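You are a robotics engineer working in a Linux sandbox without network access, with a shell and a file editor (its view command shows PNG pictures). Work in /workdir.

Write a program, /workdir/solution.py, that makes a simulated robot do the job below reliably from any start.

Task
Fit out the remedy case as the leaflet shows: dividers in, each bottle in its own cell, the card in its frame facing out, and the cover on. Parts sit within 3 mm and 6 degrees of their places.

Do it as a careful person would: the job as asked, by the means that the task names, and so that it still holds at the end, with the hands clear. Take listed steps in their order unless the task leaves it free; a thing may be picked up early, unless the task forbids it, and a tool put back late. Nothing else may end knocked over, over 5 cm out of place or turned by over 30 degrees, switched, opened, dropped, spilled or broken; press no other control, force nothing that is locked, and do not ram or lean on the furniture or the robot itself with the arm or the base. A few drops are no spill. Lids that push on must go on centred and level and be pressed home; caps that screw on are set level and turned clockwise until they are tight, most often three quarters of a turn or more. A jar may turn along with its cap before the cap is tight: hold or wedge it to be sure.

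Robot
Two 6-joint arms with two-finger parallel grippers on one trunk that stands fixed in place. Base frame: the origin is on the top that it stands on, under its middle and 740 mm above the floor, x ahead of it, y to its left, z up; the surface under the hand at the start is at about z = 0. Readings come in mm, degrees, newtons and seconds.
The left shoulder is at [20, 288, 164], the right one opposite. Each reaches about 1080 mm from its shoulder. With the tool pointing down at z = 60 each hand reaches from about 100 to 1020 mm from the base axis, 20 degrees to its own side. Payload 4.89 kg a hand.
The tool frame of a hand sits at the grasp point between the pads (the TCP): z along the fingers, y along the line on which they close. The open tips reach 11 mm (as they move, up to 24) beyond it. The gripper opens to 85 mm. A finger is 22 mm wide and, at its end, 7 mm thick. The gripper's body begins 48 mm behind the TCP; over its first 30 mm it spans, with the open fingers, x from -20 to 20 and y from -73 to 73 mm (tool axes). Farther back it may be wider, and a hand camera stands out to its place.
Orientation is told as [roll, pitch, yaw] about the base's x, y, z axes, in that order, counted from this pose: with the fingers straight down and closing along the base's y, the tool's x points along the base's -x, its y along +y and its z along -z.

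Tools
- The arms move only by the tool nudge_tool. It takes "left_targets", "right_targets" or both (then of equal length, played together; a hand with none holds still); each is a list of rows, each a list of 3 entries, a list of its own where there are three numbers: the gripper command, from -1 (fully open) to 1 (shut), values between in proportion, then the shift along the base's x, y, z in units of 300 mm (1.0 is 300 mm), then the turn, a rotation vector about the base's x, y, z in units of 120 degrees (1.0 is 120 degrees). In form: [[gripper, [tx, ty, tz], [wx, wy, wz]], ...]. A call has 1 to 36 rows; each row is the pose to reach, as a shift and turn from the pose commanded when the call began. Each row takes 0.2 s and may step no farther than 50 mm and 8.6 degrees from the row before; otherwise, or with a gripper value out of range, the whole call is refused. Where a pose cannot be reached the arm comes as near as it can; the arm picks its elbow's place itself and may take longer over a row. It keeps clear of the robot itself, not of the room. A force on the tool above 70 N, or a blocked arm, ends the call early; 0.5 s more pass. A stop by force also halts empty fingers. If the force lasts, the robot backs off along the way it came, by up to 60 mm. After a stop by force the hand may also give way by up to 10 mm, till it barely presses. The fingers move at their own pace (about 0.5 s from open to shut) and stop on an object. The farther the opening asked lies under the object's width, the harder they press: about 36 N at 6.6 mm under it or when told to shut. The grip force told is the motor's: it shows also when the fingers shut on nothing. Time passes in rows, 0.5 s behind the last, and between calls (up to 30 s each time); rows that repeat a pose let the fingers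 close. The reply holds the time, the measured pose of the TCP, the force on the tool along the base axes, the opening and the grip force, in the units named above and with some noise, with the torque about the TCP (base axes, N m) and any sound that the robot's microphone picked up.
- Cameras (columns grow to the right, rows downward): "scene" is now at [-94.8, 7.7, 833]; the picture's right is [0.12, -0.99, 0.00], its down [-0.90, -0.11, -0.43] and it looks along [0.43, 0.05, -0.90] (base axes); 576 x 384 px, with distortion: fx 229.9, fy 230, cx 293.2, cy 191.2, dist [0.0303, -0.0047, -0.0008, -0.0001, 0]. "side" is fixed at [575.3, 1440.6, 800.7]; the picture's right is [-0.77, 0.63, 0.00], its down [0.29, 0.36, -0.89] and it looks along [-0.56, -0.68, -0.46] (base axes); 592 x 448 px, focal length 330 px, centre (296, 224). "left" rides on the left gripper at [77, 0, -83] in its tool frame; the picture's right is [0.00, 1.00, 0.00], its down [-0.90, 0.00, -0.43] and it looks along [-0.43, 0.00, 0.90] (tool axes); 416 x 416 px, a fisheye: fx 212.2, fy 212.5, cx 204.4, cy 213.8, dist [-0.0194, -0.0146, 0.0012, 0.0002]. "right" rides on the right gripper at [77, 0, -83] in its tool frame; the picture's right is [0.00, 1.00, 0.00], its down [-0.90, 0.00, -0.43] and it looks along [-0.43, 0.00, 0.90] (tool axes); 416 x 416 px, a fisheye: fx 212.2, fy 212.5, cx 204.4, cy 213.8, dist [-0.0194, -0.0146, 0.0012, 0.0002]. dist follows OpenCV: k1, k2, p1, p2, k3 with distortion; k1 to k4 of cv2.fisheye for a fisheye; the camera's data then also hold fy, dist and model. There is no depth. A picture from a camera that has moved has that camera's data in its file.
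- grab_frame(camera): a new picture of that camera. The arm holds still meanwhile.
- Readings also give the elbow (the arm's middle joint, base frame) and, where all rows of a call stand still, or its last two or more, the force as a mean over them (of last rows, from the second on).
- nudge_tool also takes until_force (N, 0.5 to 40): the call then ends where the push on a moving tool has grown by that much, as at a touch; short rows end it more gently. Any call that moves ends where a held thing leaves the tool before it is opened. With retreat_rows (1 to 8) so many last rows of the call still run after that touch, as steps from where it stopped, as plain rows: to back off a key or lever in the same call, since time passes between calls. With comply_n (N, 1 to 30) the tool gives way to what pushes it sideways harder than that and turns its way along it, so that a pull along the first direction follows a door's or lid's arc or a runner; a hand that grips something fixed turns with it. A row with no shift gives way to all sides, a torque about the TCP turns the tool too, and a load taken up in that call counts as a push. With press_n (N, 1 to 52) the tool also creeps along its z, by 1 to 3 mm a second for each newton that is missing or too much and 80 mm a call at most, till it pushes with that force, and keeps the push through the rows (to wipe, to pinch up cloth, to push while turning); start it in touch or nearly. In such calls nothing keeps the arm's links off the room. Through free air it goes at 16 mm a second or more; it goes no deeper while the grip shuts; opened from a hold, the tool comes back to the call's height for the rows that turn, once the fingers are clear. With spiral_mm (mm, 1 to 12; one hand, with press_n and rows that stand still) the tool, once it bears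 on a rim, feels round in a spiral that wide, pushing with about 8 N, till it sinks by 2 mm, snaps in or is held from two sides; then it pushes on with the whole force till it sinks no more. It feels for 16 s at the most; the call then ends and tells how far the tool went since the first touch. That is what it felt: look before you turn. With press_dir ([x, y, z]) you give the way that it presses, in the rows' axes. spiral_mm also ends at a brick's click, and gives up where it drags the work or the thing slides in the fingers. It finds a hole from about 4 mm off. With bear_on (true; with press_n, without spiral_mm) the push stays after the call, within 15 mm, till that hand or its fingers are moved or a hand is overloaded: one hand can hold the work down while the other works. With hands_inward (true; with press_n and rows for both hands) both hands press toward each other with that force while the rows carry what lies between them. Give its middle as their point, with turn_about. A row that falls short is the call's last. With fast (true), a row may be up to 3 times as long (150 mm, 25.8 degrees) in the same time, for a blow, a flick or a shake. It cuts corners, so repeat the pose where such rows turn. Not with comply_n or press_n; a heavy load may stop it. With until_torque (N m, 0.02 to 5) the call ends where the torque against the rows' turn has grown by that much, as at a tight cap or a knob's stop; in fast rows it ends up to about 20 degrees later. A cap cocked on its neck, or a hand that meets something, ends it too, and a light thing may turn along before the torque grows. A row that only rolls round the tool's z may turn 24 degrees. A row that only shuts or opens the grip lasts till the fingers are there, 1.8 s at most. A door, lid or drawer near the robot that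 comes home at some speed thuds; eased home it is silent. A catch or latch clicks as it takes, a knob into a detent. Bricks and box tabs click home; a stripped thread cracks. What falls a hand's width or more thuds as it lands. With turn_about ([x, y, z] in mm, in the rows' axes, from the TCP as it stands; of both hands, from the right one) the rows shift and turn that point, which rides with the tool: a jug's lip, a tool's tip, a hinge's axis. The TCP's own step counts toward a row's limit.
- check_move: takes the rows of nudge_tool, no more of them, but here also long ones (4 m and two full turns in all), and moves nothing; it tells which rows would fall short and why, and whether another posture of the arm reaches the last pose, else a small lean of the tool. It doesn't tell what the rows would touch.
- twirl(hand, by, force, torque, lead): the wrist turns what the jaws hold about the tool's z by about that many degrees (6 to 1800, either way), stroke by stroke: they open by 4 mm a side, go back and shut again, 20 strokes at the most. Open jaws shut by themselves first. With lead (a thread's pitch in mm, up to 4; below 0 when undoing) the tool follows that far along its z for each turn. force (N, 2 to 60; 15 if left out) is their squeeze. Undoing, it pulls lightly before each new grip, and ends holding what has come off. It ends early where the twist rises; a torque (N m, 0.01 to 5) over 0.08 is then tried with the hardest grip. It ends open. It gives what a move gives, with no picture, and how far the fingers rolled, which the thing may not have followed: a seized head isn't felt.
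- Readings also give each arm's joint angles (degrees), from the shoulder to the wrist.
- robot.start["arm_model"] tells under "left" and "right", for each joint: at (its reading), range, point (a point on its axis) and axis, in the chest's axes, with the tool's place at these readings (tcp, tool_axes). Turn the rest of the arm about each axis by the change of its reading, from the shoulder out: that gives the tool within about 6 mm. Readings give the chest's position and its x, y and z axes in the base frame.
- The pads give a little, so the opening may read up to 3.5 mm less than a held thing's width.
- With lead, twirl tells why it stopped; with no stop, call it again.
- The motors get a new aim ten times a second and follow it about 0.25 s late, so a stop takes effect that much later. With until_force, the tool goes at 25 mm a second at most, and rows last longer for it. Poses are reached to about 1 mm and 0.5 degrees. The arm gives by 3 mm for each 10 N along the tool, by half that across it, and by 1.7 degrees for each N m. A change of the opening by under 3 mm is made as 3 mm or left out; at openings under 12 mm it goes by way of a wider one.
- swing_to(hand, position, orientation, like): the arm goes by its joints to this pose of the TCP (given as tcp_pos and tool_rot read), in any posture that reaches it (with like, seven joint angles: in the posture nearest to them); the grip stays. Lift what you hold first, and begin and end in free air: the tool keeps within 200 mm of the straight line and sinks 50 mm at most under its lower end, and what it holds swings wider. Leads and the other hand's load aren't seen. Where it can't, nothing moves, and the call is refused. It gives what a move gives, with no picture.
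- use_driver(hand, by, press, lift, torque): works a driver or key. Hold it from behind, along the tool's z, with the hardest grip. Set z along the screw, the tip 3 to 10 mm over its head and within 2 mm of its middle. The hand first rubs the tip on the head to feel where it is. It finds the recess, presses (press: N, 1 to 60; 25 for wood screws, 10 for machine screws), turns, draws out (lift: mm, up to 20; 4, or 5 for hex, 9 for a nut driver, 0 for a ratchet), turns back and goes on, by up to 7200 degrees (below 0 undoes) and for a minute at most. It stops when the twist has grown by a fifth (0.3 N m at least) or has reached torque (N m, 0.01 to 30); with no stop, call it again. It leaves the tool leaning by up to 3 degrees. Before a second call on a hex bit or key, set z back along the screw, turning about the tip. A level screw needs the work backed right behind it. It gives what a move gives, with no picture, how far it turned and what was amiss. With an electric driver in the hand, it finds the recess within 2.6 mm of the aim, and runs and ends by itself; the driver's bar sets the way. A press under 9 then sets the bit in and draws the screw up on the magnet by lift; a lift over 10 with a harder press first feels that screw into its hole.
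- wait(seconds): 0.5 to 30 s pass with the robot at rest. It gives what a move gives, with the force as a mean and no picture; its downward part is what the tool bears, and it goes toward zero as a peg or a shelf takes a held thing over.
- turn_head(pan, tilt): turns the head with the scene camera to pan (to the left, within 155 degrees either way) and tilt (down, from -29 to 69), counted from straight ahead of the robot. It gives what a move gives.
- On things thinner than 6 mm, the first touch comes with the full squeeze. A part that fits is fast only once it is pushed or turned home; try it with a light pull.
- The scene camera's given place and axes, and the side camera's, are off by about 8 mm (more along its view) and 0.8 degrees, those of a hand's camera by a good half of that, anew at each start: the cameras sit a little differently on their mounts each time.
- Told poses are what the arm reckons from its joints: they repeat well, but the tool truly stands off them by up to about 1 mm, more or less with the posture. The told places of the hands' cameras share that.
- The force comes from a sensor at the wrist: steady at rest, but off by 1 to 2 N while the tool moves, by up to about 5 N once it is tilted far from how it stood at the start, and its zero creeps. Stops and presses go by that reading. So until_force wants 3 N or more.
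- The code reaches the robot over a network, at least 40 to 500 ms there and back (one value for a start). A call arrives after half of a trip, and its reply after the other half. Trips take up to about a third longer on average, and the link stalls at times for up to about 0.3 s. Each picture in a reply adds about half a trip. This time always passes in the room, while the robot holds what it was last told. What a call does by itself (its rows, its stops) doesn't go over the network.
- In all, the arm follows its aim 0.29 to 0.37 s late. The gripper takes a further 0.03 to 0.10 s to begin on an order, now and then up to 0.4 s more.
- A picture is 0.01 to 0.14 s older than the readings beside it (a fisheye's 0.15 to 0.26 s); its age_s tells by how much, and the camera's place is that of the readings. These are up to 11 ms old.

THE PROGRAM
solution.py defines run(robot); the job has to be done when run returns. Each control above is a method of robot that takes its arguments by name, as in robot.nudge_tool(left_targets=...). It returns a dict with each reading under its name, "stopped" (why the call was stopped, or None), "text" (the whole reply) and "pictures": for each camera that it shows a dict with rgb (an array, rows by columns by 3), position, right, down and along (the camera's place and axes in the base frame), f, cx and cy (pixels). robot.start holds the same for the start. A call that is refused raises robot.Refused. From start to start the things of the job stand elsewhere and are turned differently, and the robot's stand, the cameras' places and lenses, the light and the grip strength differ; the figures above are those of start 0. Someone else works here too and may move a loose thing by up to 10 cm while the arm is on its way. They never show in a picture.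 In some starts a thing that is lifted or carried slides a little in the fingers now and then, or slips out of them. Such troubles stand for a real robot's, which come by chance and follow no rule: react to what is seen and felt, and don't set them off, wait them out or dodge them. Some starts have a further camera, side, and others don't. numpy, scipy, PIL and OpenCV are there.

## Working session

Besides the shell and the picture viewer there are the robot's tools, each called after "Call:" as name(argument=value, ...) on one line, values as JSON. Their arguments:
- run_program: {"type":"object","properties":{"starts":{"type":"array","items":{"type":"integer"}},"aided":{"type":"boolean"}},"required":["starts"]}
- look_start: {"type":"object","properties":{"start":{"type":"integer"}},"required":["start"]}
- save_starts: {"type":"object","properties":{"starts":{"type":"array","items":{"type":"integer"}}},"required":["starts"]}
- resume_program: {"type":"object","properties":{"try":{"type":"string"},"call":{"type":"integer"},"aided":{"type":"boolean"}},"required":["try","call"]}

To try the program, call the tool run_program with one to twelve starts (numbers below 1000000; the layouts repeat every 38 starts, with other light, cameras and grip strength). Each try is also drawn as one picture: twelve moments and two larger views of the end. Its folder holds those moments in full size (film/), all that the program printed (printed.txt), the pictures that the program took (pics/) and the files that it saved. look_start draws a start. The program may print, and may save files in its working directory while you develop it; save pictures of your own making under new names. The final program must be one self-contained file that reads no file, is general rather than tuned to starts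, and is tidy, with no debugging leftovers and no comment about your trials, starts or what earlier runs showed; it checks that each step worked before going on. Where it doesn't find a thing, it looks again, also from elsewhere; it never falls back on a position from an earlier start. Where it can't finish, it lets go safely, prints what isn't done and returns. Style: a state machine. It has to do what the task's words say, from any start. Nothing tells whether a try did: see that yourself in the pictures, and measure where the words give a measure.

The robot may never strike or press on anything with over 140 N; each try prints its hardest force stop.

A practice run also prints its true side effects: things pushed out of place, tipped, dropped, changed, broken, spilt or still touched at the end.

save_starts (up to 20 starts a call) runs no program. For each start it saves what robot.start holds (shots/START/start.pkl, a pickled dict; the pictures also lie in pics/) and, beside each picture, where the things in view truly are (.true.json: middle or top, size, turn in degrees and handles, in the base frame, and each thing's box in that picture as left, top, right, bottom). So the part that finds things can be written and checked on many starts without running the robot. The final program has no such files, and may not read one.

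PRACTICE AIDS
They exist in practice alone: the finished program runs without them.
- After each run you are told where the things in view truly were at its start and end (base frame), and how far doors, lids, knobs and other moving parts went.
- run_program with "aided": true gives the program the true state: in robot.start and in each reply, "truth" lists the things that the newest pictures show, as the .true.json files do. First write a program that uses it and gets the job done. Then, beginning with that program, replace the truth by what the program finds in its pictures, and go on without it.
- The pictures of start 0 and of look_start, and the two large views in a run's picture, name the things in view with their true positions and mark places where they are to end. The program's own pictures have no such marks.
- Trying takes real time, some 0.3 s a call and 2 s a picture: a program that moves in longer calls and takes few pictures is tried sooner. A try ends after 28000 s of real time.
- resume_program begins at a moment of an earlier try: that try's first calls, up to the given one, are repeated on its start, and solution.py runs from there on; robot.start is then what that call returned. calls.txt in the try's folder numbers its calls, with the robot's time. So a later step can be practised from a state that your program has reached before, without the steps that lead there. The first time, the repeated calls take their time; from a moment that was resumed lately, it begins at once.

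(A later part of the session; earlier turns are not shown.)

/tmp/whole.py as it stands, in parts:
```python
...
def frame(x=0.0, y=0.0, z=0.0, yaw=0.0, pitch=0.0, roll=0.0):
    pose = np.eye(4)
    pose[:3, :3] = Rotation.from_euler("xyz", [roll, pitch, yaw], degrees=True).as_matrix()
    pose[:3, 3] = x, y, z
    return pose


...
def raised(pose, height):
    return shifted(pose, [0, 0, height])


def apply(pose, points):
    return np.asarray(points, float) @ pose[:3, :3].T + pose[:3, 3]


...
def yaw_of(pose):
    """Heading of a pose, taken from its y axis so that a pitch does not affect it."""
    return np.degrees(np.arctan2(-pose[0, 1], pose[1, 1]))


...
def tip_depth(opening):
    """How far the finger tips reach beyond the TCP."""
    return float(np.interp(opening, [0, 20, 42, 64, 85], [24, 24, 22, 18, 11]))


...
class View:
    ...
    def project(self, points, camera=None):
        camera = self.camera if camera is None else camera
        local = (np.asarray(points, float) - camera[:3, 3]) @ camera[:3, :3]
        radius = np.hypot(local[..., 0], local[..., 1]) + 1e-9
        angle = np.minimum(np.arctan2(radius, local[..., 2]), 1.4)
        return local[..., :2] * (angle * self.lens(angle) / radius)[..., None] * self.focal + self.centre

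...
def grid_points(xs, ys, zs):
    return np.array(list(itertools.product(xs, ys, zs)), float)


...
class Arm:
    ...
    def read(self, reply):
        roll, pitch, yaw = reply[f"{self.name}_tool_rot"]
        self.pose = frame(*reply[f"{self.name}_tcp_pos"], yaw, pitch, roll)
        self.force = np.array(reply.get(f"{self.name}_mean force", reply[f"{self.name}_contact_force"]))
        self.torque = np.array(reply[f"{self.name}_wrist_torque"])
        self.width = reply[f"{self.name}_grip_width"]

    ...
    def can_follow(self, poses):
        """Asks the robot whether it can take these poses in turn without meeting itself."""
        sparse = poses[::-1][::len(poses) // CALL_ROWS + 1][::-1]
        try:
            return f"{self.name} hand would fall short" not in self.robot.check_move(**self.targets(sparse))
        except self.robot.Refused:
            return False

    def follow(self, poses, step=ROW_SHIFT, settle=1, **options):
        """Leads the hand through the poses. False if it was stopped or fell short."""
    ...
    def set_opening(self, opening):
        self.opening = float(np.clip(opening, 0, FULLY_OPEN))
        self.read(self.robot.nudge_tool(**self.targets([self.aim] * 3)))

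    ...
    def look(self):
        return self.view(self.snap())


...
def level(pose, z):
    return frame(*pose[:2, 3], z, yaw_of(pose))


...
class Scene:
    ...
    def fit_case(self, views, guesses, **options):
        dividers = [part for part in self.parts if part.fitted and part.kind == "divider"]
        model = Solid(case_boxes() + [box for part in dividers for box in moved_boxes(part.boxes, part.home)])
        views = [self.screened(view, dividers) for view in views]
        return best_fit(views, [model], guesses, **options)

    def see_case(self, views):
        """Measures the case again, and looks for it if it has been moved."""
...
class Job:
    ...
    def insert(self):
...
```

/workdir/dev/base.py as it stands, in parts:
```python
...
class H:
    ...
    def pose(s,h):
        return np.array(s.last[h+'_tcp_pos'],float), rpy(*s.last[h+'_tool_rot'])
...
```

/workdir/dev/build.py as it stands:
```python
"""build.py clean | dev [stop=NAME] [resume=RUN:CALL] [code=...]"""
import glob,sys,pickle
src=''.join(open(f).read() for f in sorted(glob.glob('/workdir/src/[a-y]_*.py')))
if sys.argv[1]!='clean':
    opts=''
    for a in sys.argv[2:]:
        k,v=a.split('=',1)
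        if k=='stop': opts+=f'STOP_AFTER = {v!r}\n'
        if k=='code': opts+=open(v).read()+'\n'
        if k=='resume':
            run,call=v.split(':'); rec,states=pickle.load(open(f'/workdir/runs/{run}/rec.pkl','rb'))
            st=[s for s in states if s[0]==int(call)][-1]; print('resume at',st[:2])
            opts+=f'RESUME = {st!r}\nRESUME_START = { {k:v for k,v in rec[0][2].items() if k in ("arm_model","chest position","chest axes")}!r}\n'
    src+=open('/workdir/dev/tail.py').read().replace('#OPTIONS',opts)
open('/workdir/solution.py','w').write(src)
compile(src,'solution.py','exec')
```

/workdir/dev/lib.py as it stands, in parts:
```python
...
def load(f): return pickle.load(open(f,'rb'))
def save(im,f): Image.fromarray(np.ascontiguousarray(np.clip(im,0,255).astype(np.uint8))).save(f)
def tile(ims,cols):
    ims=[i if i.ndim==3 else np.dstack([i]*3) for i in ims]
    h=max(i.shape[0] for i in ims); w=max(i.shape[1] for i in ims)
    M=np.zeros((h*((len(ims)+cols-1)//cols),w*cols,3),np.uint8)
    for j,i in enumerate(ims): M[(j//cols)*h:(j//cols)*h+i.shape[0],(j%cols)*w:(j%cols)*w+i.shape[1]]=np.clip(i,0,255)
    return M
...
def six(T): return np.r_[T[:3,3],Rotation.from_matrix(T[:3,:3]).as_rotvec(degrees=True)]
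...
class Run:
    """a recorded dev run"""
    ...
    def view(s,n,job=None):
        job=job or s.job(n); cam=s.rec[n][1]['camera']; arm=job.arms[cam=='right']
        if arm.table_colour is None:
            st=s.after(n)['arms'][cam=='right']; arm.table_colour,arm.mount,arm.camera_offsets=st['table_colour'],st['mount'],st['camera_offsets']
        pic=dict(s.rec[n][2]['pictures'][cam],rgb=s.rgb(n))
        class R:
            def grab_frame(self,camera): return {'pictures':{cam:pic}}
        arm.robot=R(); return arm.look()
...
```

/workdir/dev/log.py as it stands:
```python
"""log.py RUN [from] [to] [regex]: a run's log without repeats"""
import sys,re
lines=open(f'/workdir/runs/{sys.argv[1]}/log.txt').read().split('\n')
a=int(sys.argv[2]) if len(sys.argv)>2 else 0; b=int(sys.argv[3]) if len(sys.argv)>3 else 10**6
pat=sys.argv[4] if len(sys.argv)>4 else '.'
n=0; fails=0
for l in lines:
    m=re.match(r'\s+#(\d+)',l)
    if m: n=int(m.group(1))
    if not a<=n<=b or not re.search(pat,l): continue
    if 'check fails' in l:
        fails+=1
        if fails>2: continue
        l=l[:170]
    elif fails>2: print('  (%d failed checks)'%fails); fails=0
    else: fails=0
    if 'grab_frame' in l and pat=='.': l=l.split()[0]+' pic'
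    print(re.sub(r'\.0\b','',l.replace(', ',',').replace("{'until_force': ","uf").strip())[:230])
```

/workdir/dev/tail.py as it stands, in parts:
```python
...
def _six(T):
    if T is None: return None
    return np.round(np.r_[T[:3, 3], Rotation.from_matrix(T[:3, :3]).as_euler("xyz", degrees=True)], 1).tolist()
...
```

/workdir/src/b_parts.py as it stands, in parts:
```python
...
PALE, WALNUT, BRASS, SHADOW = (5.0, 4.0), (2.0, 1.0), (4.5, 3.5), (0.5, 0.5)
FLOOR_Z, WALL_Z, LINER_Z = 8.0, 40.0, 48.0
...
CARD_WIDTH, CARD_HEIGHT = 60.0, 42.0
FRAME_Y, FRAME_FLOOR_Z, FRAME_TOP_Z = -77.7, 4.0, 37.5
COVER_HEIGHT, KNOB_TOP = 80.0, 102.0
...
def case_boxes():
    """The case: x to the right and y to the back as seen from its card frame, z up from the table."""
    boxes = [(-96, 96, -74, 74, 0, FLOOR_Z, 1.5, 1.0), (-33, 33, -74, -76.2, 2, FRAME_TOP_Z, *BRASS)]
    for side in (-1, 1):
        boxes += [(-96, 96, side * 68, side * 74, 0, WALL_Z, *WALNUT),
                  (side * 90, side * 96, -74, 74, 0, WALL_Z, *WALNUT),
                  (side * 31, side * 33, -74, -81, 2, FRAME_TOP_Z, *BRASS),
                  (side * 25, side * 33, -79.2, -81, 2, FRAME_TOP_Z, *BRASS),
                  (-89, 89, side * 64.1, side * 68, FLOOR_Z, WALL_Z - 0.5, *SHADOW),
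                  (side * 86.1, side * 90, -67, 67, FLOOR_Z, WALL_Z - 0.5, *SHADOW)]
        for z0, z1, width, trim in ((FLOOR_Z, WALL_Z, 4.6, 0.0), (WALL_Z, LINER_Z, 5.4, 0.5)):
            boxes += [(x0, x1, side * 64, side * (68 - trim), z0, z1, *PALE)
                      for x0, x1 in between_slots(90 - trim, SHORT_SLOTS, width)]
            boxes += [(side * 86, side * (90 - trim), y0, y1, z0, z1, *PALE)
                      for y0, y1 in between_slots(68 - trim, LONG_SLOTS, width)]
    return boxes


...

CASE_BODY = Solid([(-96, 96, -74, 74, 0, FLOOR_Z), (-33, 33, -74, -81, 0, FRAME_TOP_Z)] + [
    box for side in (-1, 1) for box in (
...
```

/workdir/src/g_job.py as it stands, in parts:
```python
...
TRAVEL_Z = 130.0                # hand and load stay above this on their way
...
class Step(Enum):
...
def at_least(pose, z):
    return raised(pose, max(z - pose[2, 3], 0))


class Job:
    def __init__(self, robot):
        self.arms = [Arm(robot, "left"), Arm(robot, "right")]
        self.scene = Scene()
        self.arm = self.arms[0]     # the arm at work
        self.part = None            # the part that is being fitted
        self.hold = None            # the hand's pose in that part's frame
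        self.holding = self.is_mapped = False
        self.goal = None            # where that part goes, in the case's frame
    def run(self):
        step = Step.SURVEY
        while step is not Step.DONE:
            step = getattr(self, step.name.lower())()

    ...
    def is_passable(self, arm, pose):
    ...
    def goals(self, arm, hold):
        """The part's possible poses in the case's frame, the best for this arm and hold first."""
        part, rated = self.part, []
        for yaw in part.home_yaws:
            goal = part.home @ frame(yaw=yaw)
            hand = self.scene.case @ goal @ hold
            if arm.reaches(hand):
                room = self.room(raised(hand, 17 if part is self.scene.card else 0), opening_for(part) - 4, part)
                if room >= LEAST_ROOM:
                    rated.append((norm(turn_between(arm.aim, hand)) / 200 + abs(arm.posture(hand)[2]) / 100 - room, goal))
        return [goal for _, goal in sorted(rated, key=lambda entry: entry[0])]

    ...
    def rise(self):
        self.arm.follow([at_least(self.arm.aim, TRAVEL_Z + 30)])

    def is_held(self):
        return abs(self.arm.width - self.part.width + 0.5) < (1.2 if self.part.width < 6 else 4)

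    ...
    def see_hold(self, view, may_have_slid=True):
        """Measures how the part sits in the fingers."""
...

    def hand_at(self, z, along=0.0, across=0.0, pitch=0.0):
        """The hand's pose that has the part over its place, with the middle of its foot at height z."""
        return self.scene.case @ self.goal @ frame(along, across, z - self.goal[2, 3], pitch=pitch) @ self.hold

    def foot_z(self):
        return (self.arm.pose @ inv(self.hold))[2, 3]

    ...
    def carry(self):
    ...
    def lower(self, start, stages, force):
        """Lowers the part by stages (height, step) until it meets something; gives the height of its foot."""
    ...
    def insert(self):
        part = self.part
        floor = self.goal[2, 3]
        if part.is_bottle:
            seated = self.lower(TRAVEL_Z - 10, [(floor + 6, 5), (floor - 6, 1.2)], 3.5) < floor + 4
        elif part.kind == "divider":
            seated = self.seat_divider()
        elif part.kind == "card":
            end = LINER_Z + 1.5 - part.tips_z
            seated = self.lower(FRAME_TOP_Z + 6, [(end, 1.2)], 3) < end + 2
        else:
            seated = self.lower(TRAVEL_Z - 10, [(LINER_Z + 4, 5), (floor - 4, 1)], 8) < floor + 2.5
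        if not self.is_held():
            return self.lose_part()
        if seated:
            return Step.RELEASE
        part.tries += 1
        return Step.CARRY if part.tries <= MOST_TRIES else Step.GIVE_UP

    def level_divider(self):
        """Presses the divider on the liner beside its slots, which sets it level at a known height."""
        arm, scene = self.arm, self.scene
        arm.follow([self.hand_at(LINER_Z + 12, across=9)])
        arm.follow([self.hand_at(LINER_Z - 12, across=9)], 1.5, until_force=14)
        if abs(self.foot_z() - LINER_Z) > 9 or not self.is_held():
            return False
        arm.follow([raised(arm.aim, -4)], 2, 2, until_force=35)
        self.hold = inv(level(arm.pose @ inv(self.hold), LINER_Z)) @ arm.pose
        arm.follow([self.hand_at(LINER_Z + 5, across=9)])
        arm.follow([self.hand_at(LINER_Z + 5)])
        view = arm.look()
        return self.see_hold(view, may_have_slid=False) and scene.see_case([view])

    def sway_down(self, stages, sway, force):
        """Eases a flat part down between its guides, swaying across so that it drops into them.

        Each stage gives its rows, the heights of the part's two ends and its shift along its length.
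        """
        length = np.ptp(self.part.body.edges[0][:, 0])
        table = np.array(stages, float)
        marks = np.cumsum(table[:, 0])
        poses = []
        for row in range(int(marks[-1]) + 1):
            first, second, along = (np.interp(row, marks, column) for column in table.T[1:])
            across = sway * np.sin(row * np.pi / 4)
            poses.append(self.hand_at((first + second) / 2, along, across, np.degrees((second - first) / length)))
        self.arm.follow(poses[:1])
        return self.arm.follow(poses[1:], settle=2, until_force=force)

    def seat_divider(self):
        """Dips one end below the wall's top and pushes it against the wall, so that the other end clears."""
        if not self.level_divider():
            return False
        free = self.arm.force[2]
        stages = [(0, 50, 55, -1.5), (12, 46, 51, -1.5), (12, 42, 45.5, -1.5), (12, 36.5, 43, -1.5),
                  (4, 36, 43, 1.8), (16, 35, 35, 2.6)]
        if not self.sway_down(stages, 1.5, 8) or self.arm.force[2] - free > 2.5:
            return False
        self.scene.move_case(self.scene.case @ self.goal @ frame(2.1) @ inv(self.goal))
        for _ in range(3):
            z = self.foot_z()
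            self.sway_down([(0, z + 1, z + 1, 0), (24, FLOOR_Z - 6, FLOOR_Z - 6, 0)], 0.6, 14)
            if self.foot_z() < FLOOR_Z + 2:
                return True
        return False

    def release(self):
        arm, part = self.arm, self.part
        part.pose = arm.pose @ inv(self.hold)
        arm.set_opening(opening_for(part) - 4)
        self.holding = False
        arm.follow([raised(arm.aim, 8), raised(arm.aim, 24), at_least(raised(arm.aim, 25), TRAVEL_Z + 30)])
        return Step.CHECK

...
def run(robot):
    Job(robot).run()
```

View /workdir/v/card2.png

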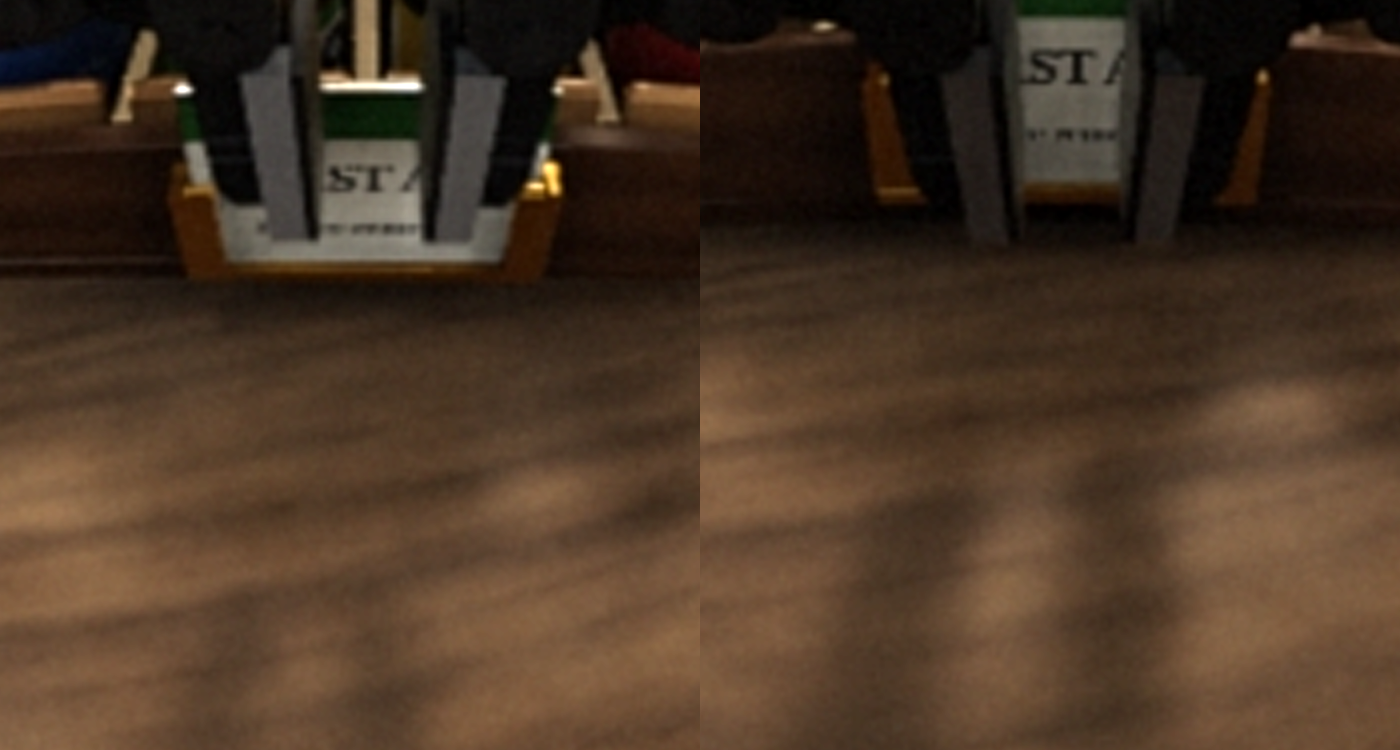

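```bash
cd /workdir; cat >> dev/lib.py <<'E'
def joined(first,second,n):
    """a resumed run with the calls of the run that it came from"""
    a,b=Run(first),Run(second); b.rec=a.rec[:n+1]+b.rec[1:]; return b
E
cat > /tmp/t.py <<'E'
import sys; sys.path.insert(0,'/workdir/dev')
from lib import *
r=joined('015_start5','016_start5',495)
job=r.job(584); case=job.scene.case
vs=[r.view(n,r.job(n)) for n in (581,584,587)]
fit=job.scene.fit_case(vs[:1],[case]); print(fit.quality,six(inv(case)@fit.pose))
# rectify the plane y=const
out=[]
for v,y in ((vs[1],-82),(vs[2],-82),(vs[1],-79.5),(vs[2],-79.5)):
    xs=np.arange(-40,40,0.125); zs=np.arange(54,-4,-0.125)
    P=np.stack(np.broadcast_arrays(xs[None,:],y,zs[:,None]),-1)
    px=v.project(apply(case,P)).astype(np.float32)
    im=np.clip(cv2.remap(v.rgb,px,None,cv2.INTER_CUBIC)*1.6,0,255).astype(np.uint8)
    for z in range(0,54,4): cv2.line(im,(0,int((54-z)*8)),(25 if z%20 else 50,int((54-z)*8)),(0,255,255),1); cv2.line(im,(310,int((54-z)*8)),(330,int((54-z)*8)),(255,0,255),1)
    for x in (-33,-30,-25,25,30,33): cv2.line(im,(int((x+40)*8),400),(int((x+40)*8),463),(0,255,255),1)
    out.append(im)
save(tile(out,2),'v/card3.png')
E
python3 /tmp/t.py
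```

```text
0.7947615385055542 [ 0.34 -0.11  0.    0.    0.    0.05]
```

View /workdir/v/card3.png

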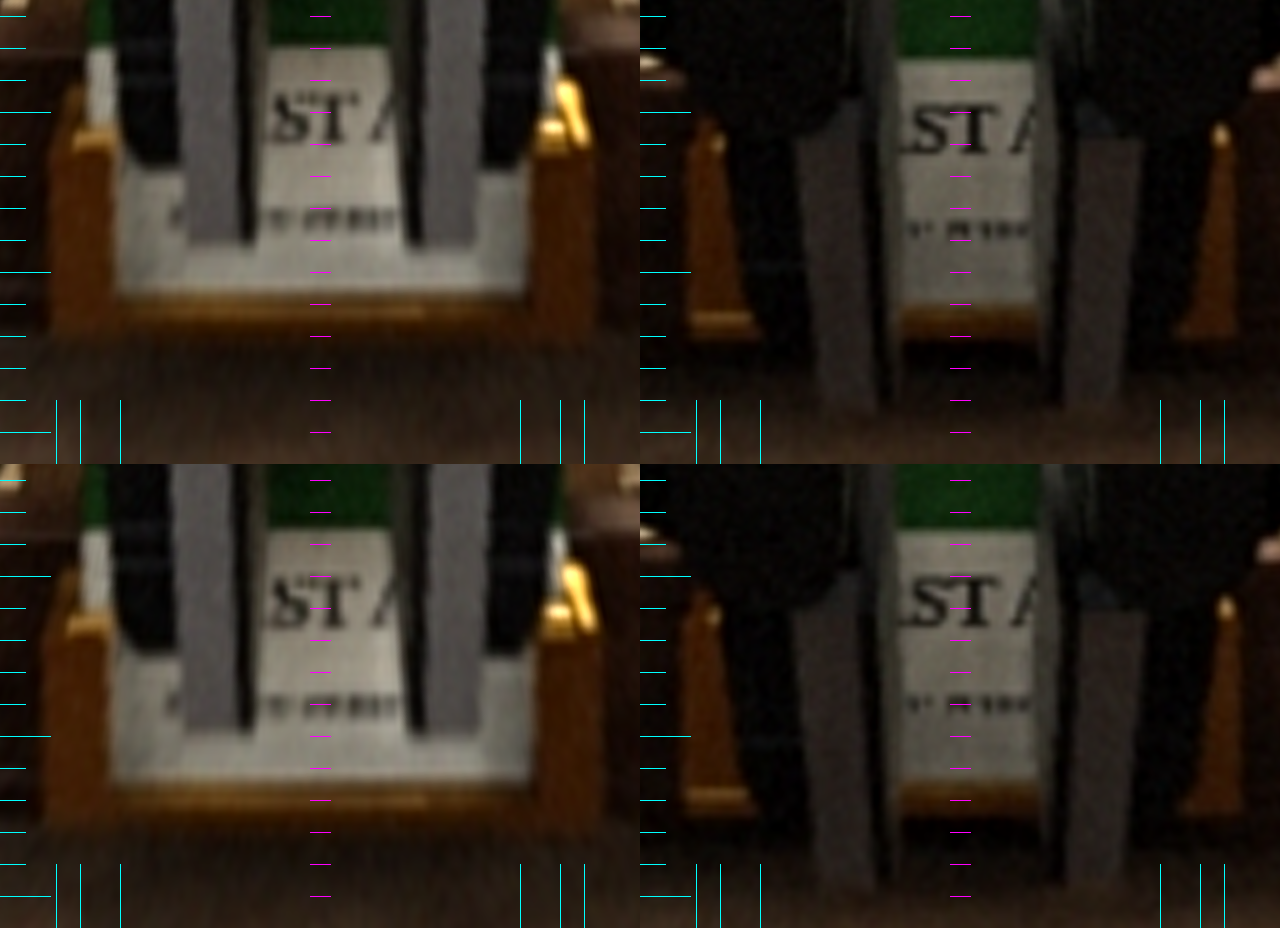

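```bash
cd /workdir; head -2 runs/016_start5/calls.txt; tail -1 runs/016_start5/calls.txt; python3 - <<'E'
p='src/b_parts.py'; s=open(p).read()
s=s.replace("FRAME_Y, FRAME_FLOOR_Z, FRAME_TOP_Z = -77.7, 4.0, 37.5","FRAME_Y, FRAME_FLOOR_Z, FRAME_TOP_Z = -78.4, 14.0, 36.0")
s=s.replace("(-33, 33, -74, -76.2, 2, FRAME_TOP_Z, *BRASS)]","(-34, 34, -74, -77, 11, FRAME_TOP_Z, *BRASS),\n             (-34, 34, -74, -82, 11, FRAME_FLOOR_Z, *BRASS)]")
s=s.replace("(side * 31, side * 33, -74, -81, 2, FRAME_TOP_Z, *BRASS)","(side * 31, side * 34, -74, -82, 11, FRAME_TOP_Z, *BRASS)")
s=s.replace("(side * 25, side * 33, -79.2, -81, 2, FRAME_TOP_Z, *BRASS)","(side * 26, side * 34, -80, -82, 11, FRAME_TOP_Z, *BRASS)")
s=s.replace("(-33, 33, -74, -81, 0, FRAME_TOP_Z)]","(-34, 34, -74, -82, 0, FRAME_TOP_Z)]")
open(p,'w').write(s)
p='src/g_job.py'; s=open(p).read()
a=s.index("    def level_divider(self):"); b=s.index("    def sway_down(")
s=s[:a]+'''    def rest_on_rim(self, rim_z, offsets, force):
        """Sets a flat part down on the case's rim beside its place, to learn how deep it sits in the fingers.

        A firm push also sets it level. Then the part and the case are measured again.
        """
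        arm = self.arm
        for across in sorted(offsets, key=abs):
            above = self.hand_at(LINER_Z + 14, across=across)
            if self.is_passable(arm, above) and arm.can_follow([above, raised(above, -20)]):
                break
        else:
            return False
        arm.follow([above])
        arm.follow([self.hand_at(rim_z - 12, across=across)], 1.5, until_force=force)
        if abs(self.foot_z() - rim_z) > 10 or not self.is_held():
            return False
        self.hold = inv(level(arm.pose @ inv(self.hold), rim_z)) @ arm.pose
        arm.follow([self.hand_at(LINER_Z + 5, across=across), self.hand_at(LINER_Z + 5)], 20, 2)
        view = arm.look()
        return self.see_hold(view, may_have_slid=False) and self.scene.see_case([view])

    def feel_for(self, top_z, depth, shifts, force):
        """Tries the part at shifts (along, across) from its place until it goes below the rim at top_z."""
        for shift in shifts:
            self.arm.follow([at_least(self.arm.aim, self.hand_at(top_z + 3)[2, 3]), self.hand_at(top_z + 3, *shift)])
            self.arm.follow([self.hand_at(top_z - depth - 2, *shift)], 1, until_force=force)
            if self.foot_z() < top_z - depth or not self.is_held():
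                self.hold = frame(*shift) @ self.hold
                return True
        return False

    def seat_card(self):
        shifts = sorted(grid_points(np.arange(-2, 3) * 1.2, np.arange(-3, 4) * 0.55, (0,))[:, :2].tolist(),
                        key=lambda shift: np.hypot(shift[0] / 2, shift[1]))
        if not (self.rest_on_rim(WALL_Z, [-71 - FRAME_Y], 3) and self.feel_for(FRAME_TOP_Z, 3, shifts[:23], 3)):
            return False
        tips_z = min(corner[2] for corner in apply(self.hold, grid_points((-11, 11), (0,), (-tip_depth(0),))))
        end = max(LINER_Z + 1.5 - tips_z, FRAME_FLOOR_Z)
        self.arm.follow([self.hand_at(end)], 1.5, until_force=7)
        return self.foot_z() < end + 3

'''+s[b:]
s=s.replace("        if not self.level_divider():\n            return False\n","        rims = apply(inv(self.goal), [(87.8, 65.8, 0), (-87.8, -65.8, 0)])[:, 1]\n        if not self.rest_on_rim(LINER_Z, rims, 14):\n            return False\n")
s=s.replace('''            end = LINER_Z + 1.5 - part.tips_z
            seated = self.lower(FRAME_TOP_Z + 6, [(end, 1.2)], 3) < end + 2
''','''            seated = self.seat_card()
''')
s=s.replace("17 if part is self.scene.card else 0","5 if part is self.scene.card else 0")
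s=s.replace("(floor - 6, 1.2)], 3.5) < floor + 4","(floor - 6, 1.2)], 3.5) < floor + 12")
open(p,'w').write(s)
E
cat > /tmp/exp.py <<'E'
_insert = Job.insert
def _probe(self):
    arm = self.arm
    def where(): return (inv(self.scene.case @ self.goal) @ arm.pose @ inv(self.hold))
    def poke(x, y, yaw=0):
        def at(z): return self.scene.case @ self.goal @ frame(x, y, z - 40, yaw) @ self.hold
        arm.follow([at(54)], settle=2)
        arm.follow([at(36)], 1.0, until_force=4)
        b = where(); print("%.1f %.1f %.1f|%.1f" % (b[0, 3], b[1, 3], yaw_of(b), b[2, 3] + 40), end="; ")
        arm.follow([raised(arm.aim, 14 - b[2, 3])])
    arm.follow([self.hand_at(125)]); arm.follow([self.hand_at(56)], 5, until_force=5)
    for x in (0.7, -0.7, 1.4, -1.4, 2.1, -2.1, 2.8, -2.8): poke(x, 0)
    print()
    for y in (0.7, -0.7, 1.4, -1.4, 2.1, -2.1, 2.8, -2.8): poke(0, y)
    print()
    for w in (0, 0.6, -0.6, 1.2, -1.2, 1.8, -1.8, 0): poke(0, 0, w)
    arm.follow([self.hand_at(30)], 1.0, until_force=20); print(_six(where()))
    arm.set_opening(45); self.holding = False; arm.follow([raised(arm.aim, 35)]); arm.set_opening(0)
    arm.follow([raised(arm.aim, -25)], 1.5, until_force=25); print(_six(arm.pose))
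    arm.follow([raised(arm.aim, 35)])
    return Step.DONE
Job.insert = _probe
E
python3 - <<'E'
import re
p='/workdir/dev/build.py'; s=open(p).read()
s=s.replace("""rec[0][2].items()""","""pickle.load(open('/workdir/runs/015_start%s/rec.pkl'%run.split('start')[1],'rb'))[0][0][2].items()""") if False else s
open(p,'w').write(s)
E
python3 dev/build.py dev code=/tmp/exp.py resume=016_start5:601
```

```text
1 0.2 s check_move
2 3.2 s nudge_tool
608 1107.3 s nudge_tool
resume at (601, 'insert')
```

Call:
resume_program(try="016_start5", call=601)

```text
start 5: the program ran to its end; ended at 1274 s after 80 calls; force stops 0; side effects: none; picture: runs/017_start5/film.png
truly, at the start (base frame, mm): walnut remedy case middle [230.0, 67.0, 24.0], turned 76.0 degrees; long divider middle [475.0, 261.0, 22.0], turned -110.0 degrees; long divider middle [509.0, 249.0, 22.0], turned -110.0 degrees; short divider middle [374.0, 298.0, 22.0], turned -110.0 degrees; short divider middle [408.0, 286.0, 22.0], turned -110.0 degrees; short divider middle [442.0, 273.0, 22.0], turned -110.0 degrees; yarrow dropper bottle middle [486.0, -151.0, 52.0], turned 78.0 degrees; arnica dropper bottle middle [119.0, -88.0, 52.0], turned -101.0 degrees; valerian dropper bottle middle [245.0, -221.0, 52.0], turned -56.0 degrees; nettle dropper bottle middle [239.0, -110.0, 52.0], turned 104.0 degrees; sage spray bottle middle [378.0, -276.0, 47.0], turned -10.0 degrees; chamomile spray bottle middle [429.0, -140.0, 47.0], turned -79.0 degrees; hawthorn spray bottle middle [279.0, -302.0, 47.0], turned -89.0 degrees; juniper spray bottle middle [315.0, -80.0, 47.0], turned -4.0 degrees; skullcap pill bottle middle [380.0, -39.0, 35.0], turned -12.0 degrees; fennel pill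 bottle middle [318.0, -194.0, 35.0], turned 145.0 degrees
truly, at the end (base frame, mm): walnut remedy case middle [222.0, 67.0, 24.0], turned 76.0 degrees; first aid card middle [295.0, 49.0, 35.0], turned 76.0 degrees; walnut case cover middle [218.0, 68.0, 92.0], turned -104.0 degrees; divider rack middle [425.0, 279.0, 9.0], turned -110.0 degrees
0.6 -0.8 -0.0|38.0; -0.4 -0.2 0.2|37.9; 0.8 -1.1 0.2|38.5; -0.8 0.7 0.2|45.2; 1.8 -0.2 -0.3|44.8; -1.5 0.5 0.2|45.5; 2.3 -0.8 0.2|43.8; -2.5 -0.6 0.3|45.4; 
-0.2 1.6 -0.1|45.2; -0.2 -0.5 0.2|43.9; 0.0 0.7 -0.2|44.9; 0.1 -0.9 0.3|37.4; 0.2 2.2 -0.0|45.2; 0.2 -2.5 -0.0|45.1; 0.2 2.4 -0.0|45.0; 0.3 -1.6 0.6|38.3; 
-0.2 0.2 -0.0|46.1; 0.4 -0.4 0.8|37.8; 0.3 -0.2 -0.4|45.3; -0.3 -0.1 1.1|37.6; 0.5 0.3 -1.2|45.5; 0.3 -0.7 1.8|43.1; -0.4 0.3 -1.5|45.6; 0.2 -0.2 -0.0|45.1; [0.7, 0.6, 4.9, -0.0, 0.0, 0.1]
[219.1, 69.0, 168.2, 0.0, 0.0, 16.1]
calls 681 real 381 cpu 2 tries 1111111111111111311
```

```bash
cd /workdir; python3 dev/log.py 017_start5 601 618 | cut -c1-150;  python3 dev/log.py 017_start5 673 | cut -c1-150
```

```text
#602 1092s r rows 4  pos [219.6,67.9,229.2] rot [0,-0.1,16.2] F [0.7,-0.6,-2.3] T [0.14,0.06,0] w 25.6
#603 1095s r rows 14 uf5} pos [219.3,68.7,164.9] rot [0,-0.1,16.2] F [0.9,0.2,-2.5] T [0.02,0.1,0.01] w 25.6
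#604 1097s r rows 3  pos [219.2,68.7,162.9] rot [0,-0.1,16.2] F [1,-0.7,-3.1] T [0.14,0.11,0.01] w 25.6
#605 1102s r rows 20 uf4} pos [219.6,68.5,146.9] rot [-0.1,-0.2,16] F [0.6,-0.2,-3] T [0.08,-0.03,0.02] w 25.6 STOP stopped in row 20 (right hand): th
#606 1103s r rows 2  pos [219.2,68.6,163.1] rot [-0.1,-0.1,16] F [0.3,-0.5,-2.8] T [0.13,0,-0.01] w 25.6
#607 1105s r rows 3  pos [219.2,67.8,163.1] rot [-0.1,-0.1,16] F [0.4,-0.2,-2.5] T [0.07,0.02,-0.01] w 25.6
#608 1110s r rows 20 uf4} pos [219.1,67.8,146.8] rot [-0.1,0,16.2] F [0.6,0.7,-1.6] T [0.05,0.02,0.11] w 25.6 STOP stopped in row 20 (right hand): the
#609 1111s r rows 2  pos [219.1,67.9,162.9] rot [-0.1,-0.1,16] F [0.8,-0.9,-3.1] T [0.18,0.1,-0.02] w 25.6
#610 1113s r rows 3  pos [219.4,69.5,163] rot [-0.1,-0.1,16] F [0.6,-0.6,-2.4] T [0.15,0.07,0] w 25.6
#611 1118s r rows 20 uf4} pos [219.8,69,147.4] rot [-0.3,-0.2,16.2] F [1.3,-0.1,-2.1] T [-0.08,0.03,0.13] w 25.6 STOP stopped in row 19 (right hand): 
#612 1119s r rows 2  pos [219.8,69.8,163] rot [0.1,0.2,16.1] F [0.2,-0.5,-3.3] T [0.12,-0.01,-0.02] w 25.6
#613 1121s r rows 3  pos [218.1,66.9,163.5] rot [0.1,0.2,16.2] F [0.2,-1.2,-2.8] T [0.22,0.03,-0.01] w 25.6
#614 1124s r rows 20 uf4} pos [218.4,67.3,154.1] rot [0.1,0.1,16.2] F [0.9,-0.3,-2.3] T [0.14,0,0.05] w 25.6 STOP stopped in row 12 (right hand): the 
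#615 1125s r rows 2  pos [218.2,67.2,162.7] rot [0.1,0.2,16.2] F [0.2,-0.1,-2.4] T [0.07,0.01,0] w 25.6
#616 1127s r rows 3  pos [219.6,69.8,162.6] rot [0.1,0.2,15.7] F [1,-0.7,-2.4] T [0.15,0.1,-0.01] w 25.6
#617 1130s r rows 19 uf4} pos [219.8,70,153.7] rot [-0.1,0.1,15.7] F [0.3,-0.1,-1.7] T [-0.02,-0.05,0.01] w 25.6 STOP stopped in row 13 (right hand): 
#618 1132s r rows 2  pos [219.7,69.9,162.7] rot [0.1,0.2,15.7] F [0.3,-0.5,-1.9] T [0.12,0,-0.02] w 25.6
#673 1253s r rows 3  pos [219,68.5,163] rot [0,0,16] F [0,-0.6,-2.5] T [0.15,-0.01,0] w 25.2
#674 1256s r rows 20 uf4} pos [219.2,68.4,154] rot [-0.1,0,16] F [0.9,0.4,-1.4] T [0.03,0.04,0.02] w 25.2 STOP stopped in row 12 (right hand): the for
#675 1258s r rows 2  pos [218.9,68.3,162.9] rot [0,0,16] F [0.2,-0.4,-2.7] T [0.1,-0.01,-0.01] w 25.2
#676 1263s r rows 26 uf20} pos [218.7,68.9,153.8] rot [0,0,16.1] F [-0.3,0.6,-2.5] T [0.02,-0.06,0.11] w 25.2 STOP stopped in row 20 (right hand): the
#677 1264s r rows 3  pos [218.8,68.9,153.8] rot [0,0,16.1] F [-0.4,-0.2,0] T [0.09,-0.08,0.01] w 44.8
#678 1266s r rows 2  pos [218.8,68.6,188.9] rot [0,0,16.1] F [0.4,0,0.5] T [0.07,0.04,0] w 44.8
#679 1268s r rows 3  pos [218.8,68.7,188.8] rot [0,0,16.1] F [0,0,0.4] T [0.06,-0.02,0.01] w 0
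#680 1272s r rows 18 uf25} pos [219.1,69,168.2] rot [0,0,16.1] F [-0.7,-1.8,11] T [-0.03,0.09,0.04] w 0
#681 1274s r rows 2  pos [218.7,68.8,198.9] rot [0,0,16.1] F [0,-0.2,0.2] T [0.09,-0.03,0.01] w 0
```

```bash
cd /workdir; cat > /tmp/t.py <<'E'
import sys; sys.path.insert(0,'/workdir/dev')
from lib import *
seen=0
for f in sorted(glob.glob('shots/*/pics/*.true.json')+glob.glob('runs/016*/pics/*.true.json')):
    d=json.load(open(f)); d=d if isinstance(d,list) else d.get('things',d)
    for t in d:
        if 'cover' in str(t) or 'card' in str(t):
            print(f,t); seen+=1
    if seen>3: break
r=Run('016_start5')
for x in r.rec:
    if x[2] and 'truth' in x[2]:
        l=[t for t in x[2]['truth'] if 'cover' in t['name']]
        if l: print(x[0],l)
E
python3 /tmp/t.py | cut -c1-330 | tail -12
```

```text
(no output)
```

```bash
cd /workdir; ls shots/5 shots/5/pics runs/017_start5 runs/017_start5/film | head -60 | tr '\n' ' '; grep -l -i "cover" -r shots runs --include=*.json | head -5; cat runs/017_start5/printed.txt | head -3 | cut -c1-100
```

```text
runs/017_start5: calls.txt film film.png log.txt pics printed.txt rec.pkl solution.py  runs/017_start5/film: 00_904s.png 01_952s.png 02_952s.png 03_1002s.png 04_1057s.png 05_1057s.png 06_1118s.png 07_1118s.png 08_1177s.png 09_1240s.png 10_1240s.png 11_1274s.png  shots/5: pics start.pkl  shots/5/pics: 000_left.json 000_left.png 000_left.true.json 000_right.json 000_right.png 000_right.true.json 000_scene.json 000_scene.png 000_scene.true.json 000_side.json 000_side.png 000_side.true.json 0.6 -0.8 -0.0|38.0; -0.4 -0.2 0.2|37.9; 0.8 -1.1 0.2|38.5; -0.8 0.7 0.2|45.2; 1.8 -0.2 -0.3|44.8; -1
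-0.2 1.6 -0.1|45.2; -0.2 -0.5 0.2|43.9; 0.0 0.7 -0.2|44.9; 0.1 -0.9 0.3|37.4; 0.2 2.2 -0.0|45.2; 0.2
-0.2 0.2 -0.0|46.1; 0.4 -0.4 0.8|37.8; 0.3 -0.2 -0.4|45.3; -0.3 -0.1 1.1|37.6; 0.5 0.3 -1.2|45.5; 0.
```

```bash
cd /workdir; python3 - <<'E'
p='src/g_job.py'; s=open(p).read()
s=s.replace('''    def hand_at(self, z, along=0.0, across=0.0, pitch=0.0):
        """The hand's pose that has the part over its place, with the middle of its foot at height z."""
        return self.scene.case @ self.goal @ frame(along, across, z - self.goal[2, 3], pitch=pitch) @ self.hold
''','''    def hand_at(self, z, along=0.0, across=0.0, **turns):
        """The hand's pose that has the part over its place, with the middle of its foot at height z."""
        return self.scene.case @ self.goal @ frame(along, across, z - self.goal[2, 3], **turns) @ self.hold
''')
s=s.replace("across, np.degrees((second - first) / length)))","across, pitch=np.degrees((second - first) / length)))")
s=s.replace("            seated = self.lower(TRAVEL_Z - 10, [(LINER_Z + 4, 5), (floor - 4, 1)], 8) < floor + 2.5\n","            seated = self.seat_cover()\n")
s=s.replace('''    def release(self):''','''    def seat_cover(self):
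        """Hooks one corner of the cover over the liner, draws it tight and lets the other corners down."""
        arm = self.arm
        arm.follow([self.hand_at(TRAVEL_Z - 5)])
        arm.follow([self.hand_at(LINER_Z + 14)], 5, until_force=5)
        arm.follow([self.hand_at(LINER_Z + 12, 2.5, 2.5), self.hand_at(LINER_Z - 6, 2.5, 2.5)], 1, until_force=4)
        if abs(self.foot_z() - LINER_Z) > 10 or not self.is_held():
            return False
        self.hold = raised(self.hold, self.foot_z() - LINER_Z)
        for side in (1, -1, 1, -1):
            stages = [(0, 57, 6, 2.5, 0), (8, 49, 6, 2.5, 0), (8, 49, 6, -2, 0.8), (24, 42.5, 0, -2, 1.2), (4, 42, 0, -1, 0)]
            poses = [self.hand_at(z, side * shift, side * shift, yaw=sway * np.sin(row * np.pi / 4),
                                  pitch=side * np.degrees(dip / 180), roll=-side * np.degrees(dip / 136))
                     for row, (z, dip, shift, sway) in enumerate(by_rows(stages))]
            arm.follow([at_least(arm.aim, poses[0][2, 3]), poses[0]])
            arm.follow(poses[1:], until_force=15)
            arm.follow([raised(arm.aim, WALL_Z - 9 - self.foot_z())], 1, until_force=20)
            if self.foot_z() < WALL_Z + 1.5 or not self.is_held():
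                return True
        return False

    def release(self):''')
s=s.replace('''        table = np.array(stages, float)
        marks = np.cumsum(table[:, 0])
        poses = []
        for row in range(int(marks[-1]) + 1):
            first, second, along = (np.interp(row, marks, column) for column in table.T[1:])
''','''        poses = []
        for row, (first, second, along) in enumerate(by_rows(stages)):
''')
s=s.replace('''class Job:''','''def by_rows(stages):
    """The values for each row of a move; each stage gives its number of rows and the values at its end."""
    table = np.array(stages, float)
    marks = np.cumsum(table[:, 0])
    return np.array([np.interp(np.arange(marks[-1] + 1), marks, column) for column in table.T[1:]]).T


class Job:''')
open(p,'w').write(s)
E
cat > /tmp/exp.py <<'E'
def _knob(self, pose):
    arm = self.arm
    arm.follow([raised(pose, 30)]); arm.set_opening(0)
    arm.follow([raised(pose, -5)], 1.5, until_force=20); print("knob", arm.pose[2, 3]); arm.follow([raised(pose, 30)]); arm.set_opening(49)
_grasp = Job.grasp
def _g(self):
    _knob(self, raised(self.part.pose @ self.hold, 14)); self.rise()
    return _grasp(self)
Job.grasp = _g
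def _probe(self):
    arm = self.arm; case = self.scene.case
    for x, y, w in ((0, 0, 0), (2, 0, 0), (-2, 0, 0), (0, 2, 0), (0, -2, 0), (0, 0, 1.2), (0, 0, -1.2), (1.5, 1.5, 1), (-1.5, -1.5, -1), (1.5, -1.5, 0)):
        self.scene.case = case @ frame(x, y, 0, w)
        n = arm.robot.n; ok = self.seat_cover(); print(x, y, w, ok, arm.robot.n - n, "hold %.1f tcp %.1f" % (self.hold[2, 3], arm.pose[2, 3]))
        last = arm.pose
        if w or x < 1 or y > -1: 
            arm.follow([raised(arm.aim, 90)], 10); self.scene.case = case; self.carry(); case = self.scene.case
    arm.set_opening(45); self.holding = False; _knob(self, raised(last, 14))
    return Step.DONE
Job.insert = _probe
E
python3 dev/build.py dev code=/tmp/exp.py resume=016_start5:593
```

```text
resume at (593, 'grasp')
```

Call:
resume_program(try="016_start5", call=593)

```text
start 5: the program ran to its end; ended at 1438 s after 130 calls; force stops 0; side effects: none; picture: runs/018_start5/film.png
truly, at the start (base frame, mm): walnut remedy case middle [230.0, 67.0, 24.0], turned 76.0 degrees; long divider middle [475.0, 261.0, 22.0], turned -110.0 degrees; long divider middle [509.0, 249.0, 22.0], turned -110.0 degrees; short divider middle [374.0, 298.0, 22.0], turned -110.0 degrees; short divider middle [408.0, 286.0, 22.0], turned -110.0 degrees; short divider middle [442.0, 273.0, 22.0], turned -110.0 degrees; yarrow dropper bottle middle [486.0, -151.0, 52.0], turned 78.0 degrees; arnica dropper bottle middle [119.0, -88.0, 52.0], turned -101.0 degrees; valerian dropper bottle middle [245.0, -221.0, 52.0], turned -56.0 degrees; nettle dropper bottle middle [239.0, -110.0, 52.0], turned 104.0 degrees; sage spray bottle middle [378.0, -276.0, 47.0], turned -10.0 degrees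; chamomile spray bottle middle [429.0, -140.0, 47.0], turned -79.0 degrees; hawthorn spray bottle middle [279.0, -302.0, 47.0], turned -89.0 degrees; juniper spray bottle middle [315.0, -80.0, 47.0], turned -4.0 degrees; skullcap pill bottle middle [380.0, -39.0, 35.0], turned -12.0 degrees; fennel pill bottle middle [318.0, -194.0, 35.0], turned 145.0 degrees
truly, at the end (base frame, mm): walnut remedy case middle [223.0, 66.0, 24.0], turned 76.0 degrees; first aid card middle [296.0, 47.0, 35.0], turned 76.0 degrees; walnut case cover middle [218.0, 66.0, 100.0], turned -110.0 degrees; divider rack middle [425.0, 279.0, 9.0], turned -110.0 degrees
knob 128.2
0 0 0 True 7 hold 108.4 tcp 148.4
2 0 0 True 7 hold 108.5 tcp 148.6
-2 0 0 True 7 hold 108.5 tcp 148.6
0 2 0 True 7 hold 108.6 tcp 148.5
0 -2 0 True 7 hold 107.9 tcp 148.6
0 0 1.2 True 7 hold 115.5 tcp 155.5
0 0 -1.2 True 7 hold 120.2 tcp 160.1
1.5 1.5 1 True 7 hold 120.2 tcp 160.1
-1.5 -1.5 -1 True 7 hold 120.0 tcp 160.2
1.5 -1.5 0 False 3 hold 120.0 tcp 162.7
knob 176.0
calls 723 real 721 cpu 7 tries 1111111111111111311
```

```bash
cd /workdir; python3 dev/log.py 018_start5 650 668 | cut -c1-135; echo; python3 dev/log.py 018_start5 708 | cut -c1-200
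```

```text
#650 1233s r rows 13 uf20} pos [219.4,67.3,148.5] rot [-0.1,-0.2,17.4] F [0.6,-0.7,-0.7] T [0.12,-0.11,0.01] w 25.6 STOP stopped in row
#651 1236s r rows 10  pos [218,67.2,238.5] rot [-0.2,0,17.3] F [0.6,0,-2.1] T [0.05,0.07,-0.01] w 25.6
CARRY cover
#652 1238s r rows 3  pos [218,67.2,278.1] rot [-0.2,-0.1,17.3] F [0.3,-0.6,-3] T [0.13,0.04,0.01] w 25.6
#654 1240s r rows 7  pos [334.5,104.1,238.5] rot [0.1,-0.1,17.4] F [0.6,-0.6,-2.9] T [0.12,0.06,0.01] w 25.6
#655 pic
fit see_hold q 0.57 n 158 at [334.3,104.1,129.9,-0,-0.1,75.6] moved [0.1,0.3,0,0,0,-0.2]
fit see_case q 0.80 n 295 at [219,67.8,0,0,0,75.6] moved [-0.2,0.3,0,0,0,-0]
#656 1243s r rows 4  pos [221,67.2,233.6] rot [0.2,0.2,17.4] F [0.6,-0.2,-3] T [0.08,0.08,-0.01] w 25.6
#657 1247s r rows 14 uf5} pos [221.4,67.9,170.2] rot [0.2,0.2,17.4] F [0.2,-0.1,-1.8] T [0.08,0.01,0.02] w 25.6
#658 1252s r rows 24 uf4} pos [219.8,71.3,155.9] rot [-0.2,0.2,17.4] F [1.1,-0.9,-2.2] T [0.19,0.14,0.02] w 25.6 STOP stopped in row 22
#659 1254s r rows 3  pos [215.7,74.8,164.9] rot [-2.6,-1.3,17.3] F [0.2,-0.1,-2.4] T [0.07,-0.01,0.02] w 25.6
#660 1262s r rows 36 uf15} pos [222.3,65.7,151.9] rot [0,-0.4,17.8] F [-0.8,0.4,-2.1] T [0.23,0.16,0.2] w 25.6
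#661 1265s r rows 9 uf15} pos [222.1,65.8,150] rot [0,-0.1,17.3] F [0.6,-0.2,-1.5] T [-0.03,-0.07,0.02] w 25.6
#662 1268s r rows 13 uf20} pos [220.6,65.9,148.6] rot [0.3,0.1,17.5] F [-2.3,0.9,-0.2] T [0,-0.03,0.22] w 25.6 STOP stopped in row 11 (
#663 1271s r rows 10  pos [222.2,65.7,238.6] rot [0.1,0,17.3] F [0.5,-1,-2.1] T [0.2,0.05,-0.01] w 25.6
CARRY cover
#664 1272s r rows 3  pos [222.1,65.9,278.5] rot [0.2,0,17.3] F [0.9,0.2,-2.5] T [0.01,0.12,-0.01] w 25.6
#666 1275s r rows 7  pos [333.7,103.6,237.6] rot [0.1,0,17.3] F [0.3,0,-2.4] T [0.06,0.02,-0.01] w 25.6
#667 pic
fit see_hold q 0.32 n 162 at [334.3,104,129.7,0.1,-0.1,74.1] moved [0.7,-0.9,0,0,0,-1.4]
fit see_case q 0.81 n 280 at [219.6,67.8,0,0,0,75.6] moved [0.1,-0.6,0,0,0,0]
#668 1278s r rows 4  pos [218.5,67.5,233] rot [0.2,-0.3,19.9] F [0.2,0.2,-2.4] T [0.02,0.02,0.01] w 25.6

#708 1399s r rows 36 uf15} pos [220.9,64.5,163.4] rot [-0.1,-0.3,17.9] F [-0.3,2.9,-3.2] T [0.22,0.13,0.23] w 25.6
#709 1402s r rows 9 uf15} pos [221.4,64.2,163.1] rot [-0.1,-0.2,17.7] F [0,1.8,0.3] T [-0.12,0.02,0] w 25.6
#710 1405s r rows 14 uf20} pos [221,66,160.2] rot [0.1,-0.3,17.9] F [-1.1,5.9,-1.8] T [0.06,-0.08,0.04] w 25.6 STOP stopped in row 13 (right hand): the force on the tool changed by as much as was aske
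#711 1408s r rows 10  pos [221,63.9,249.5] rot [0,-0.2,17.7] F [0.5,0.5,-2.6] T [-0.02,0.05,-0.02] w 25.6
CARRY cover
#712 1410s r rows 3  pos [221.3,64.4,290.9] rot [0.1,-0.3,17.8] F [0,-0.1,0.6] T [0.06,-0.02,0] w 7.6
#713 1411s r rows 3  pos [221.3,64.4,289.6] rot [0,-0.2,17.7] F [0.2,-0.1,1] T [0.09,0,0.01] w 49.6
#714 1413s r rows 2  pos [221.3,64.4,289.6] rot [0,-0.2,17.7] F [0.2,-0.2,0.7] T [0.09,-0.01,0] w 49.6
#715 1414s r rows 2  pos [221.2,68.2,245.8] rot [-0.3,0.1,18.3] F [0.1,-0.7,1.4] T [0.15,-0.03,0.02] w 49.6
#716 1418s r rows 14 uf5} pos [221.8,68.9,182.5] rot [-0.3,0.1,18.3] F [-0.6,0.8,0.6] T [-0.04,-0.12,0.02] w 49.6
#717 1424s r rows 24 uf4} pos [219.9,72.2,162.7] rot [-0.3,0.1,18.3] F [-0.6,-0.1,0.8] T [0.08,-0.12,0.01] w 49.6
#718 1426s r rows 3  pos [220,72.2,162.7] rot [0.1,0.4,18.3] F [-0.3,0.2,1.1] T [0.04,-0.07,0] w 45.6
#719 1427s r rows 2  pos [219.9,72.2,207.2] rot [-0.2,0.1,18.3] F [0,0.1,0.4] T [0.05,-0.04,-0.01] w 45.6
#720 1429s r rows 3  pos [219.9,72.2,207.1] rot [-0.3,0.1,18.3] F [0.1,0.1,0.2] T [0.04,-0.03,-0.01] w 0
#721 1435s r rows 25 uf20} pos [220.1,72.2,176] rot [-0.2,0.1,18.3] F [-1.1,-1.8,10.5] T [-0.02,0.02,0] w 0
#722 1436s r rows 2  pos [220.3,72.4,206.8] rot [-0.2,0.1,18.3] F [-0.2,0.6,0.6] T [-0.03,-0.05,0.01] w 0
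#723 1438s r rows 3  pos [220.4,72.5,206.7] rot [-0.3,0.1,18.3] F [-0.2,0.5,0.8] T [0.01,-0.05,0.01] w 49.6
```

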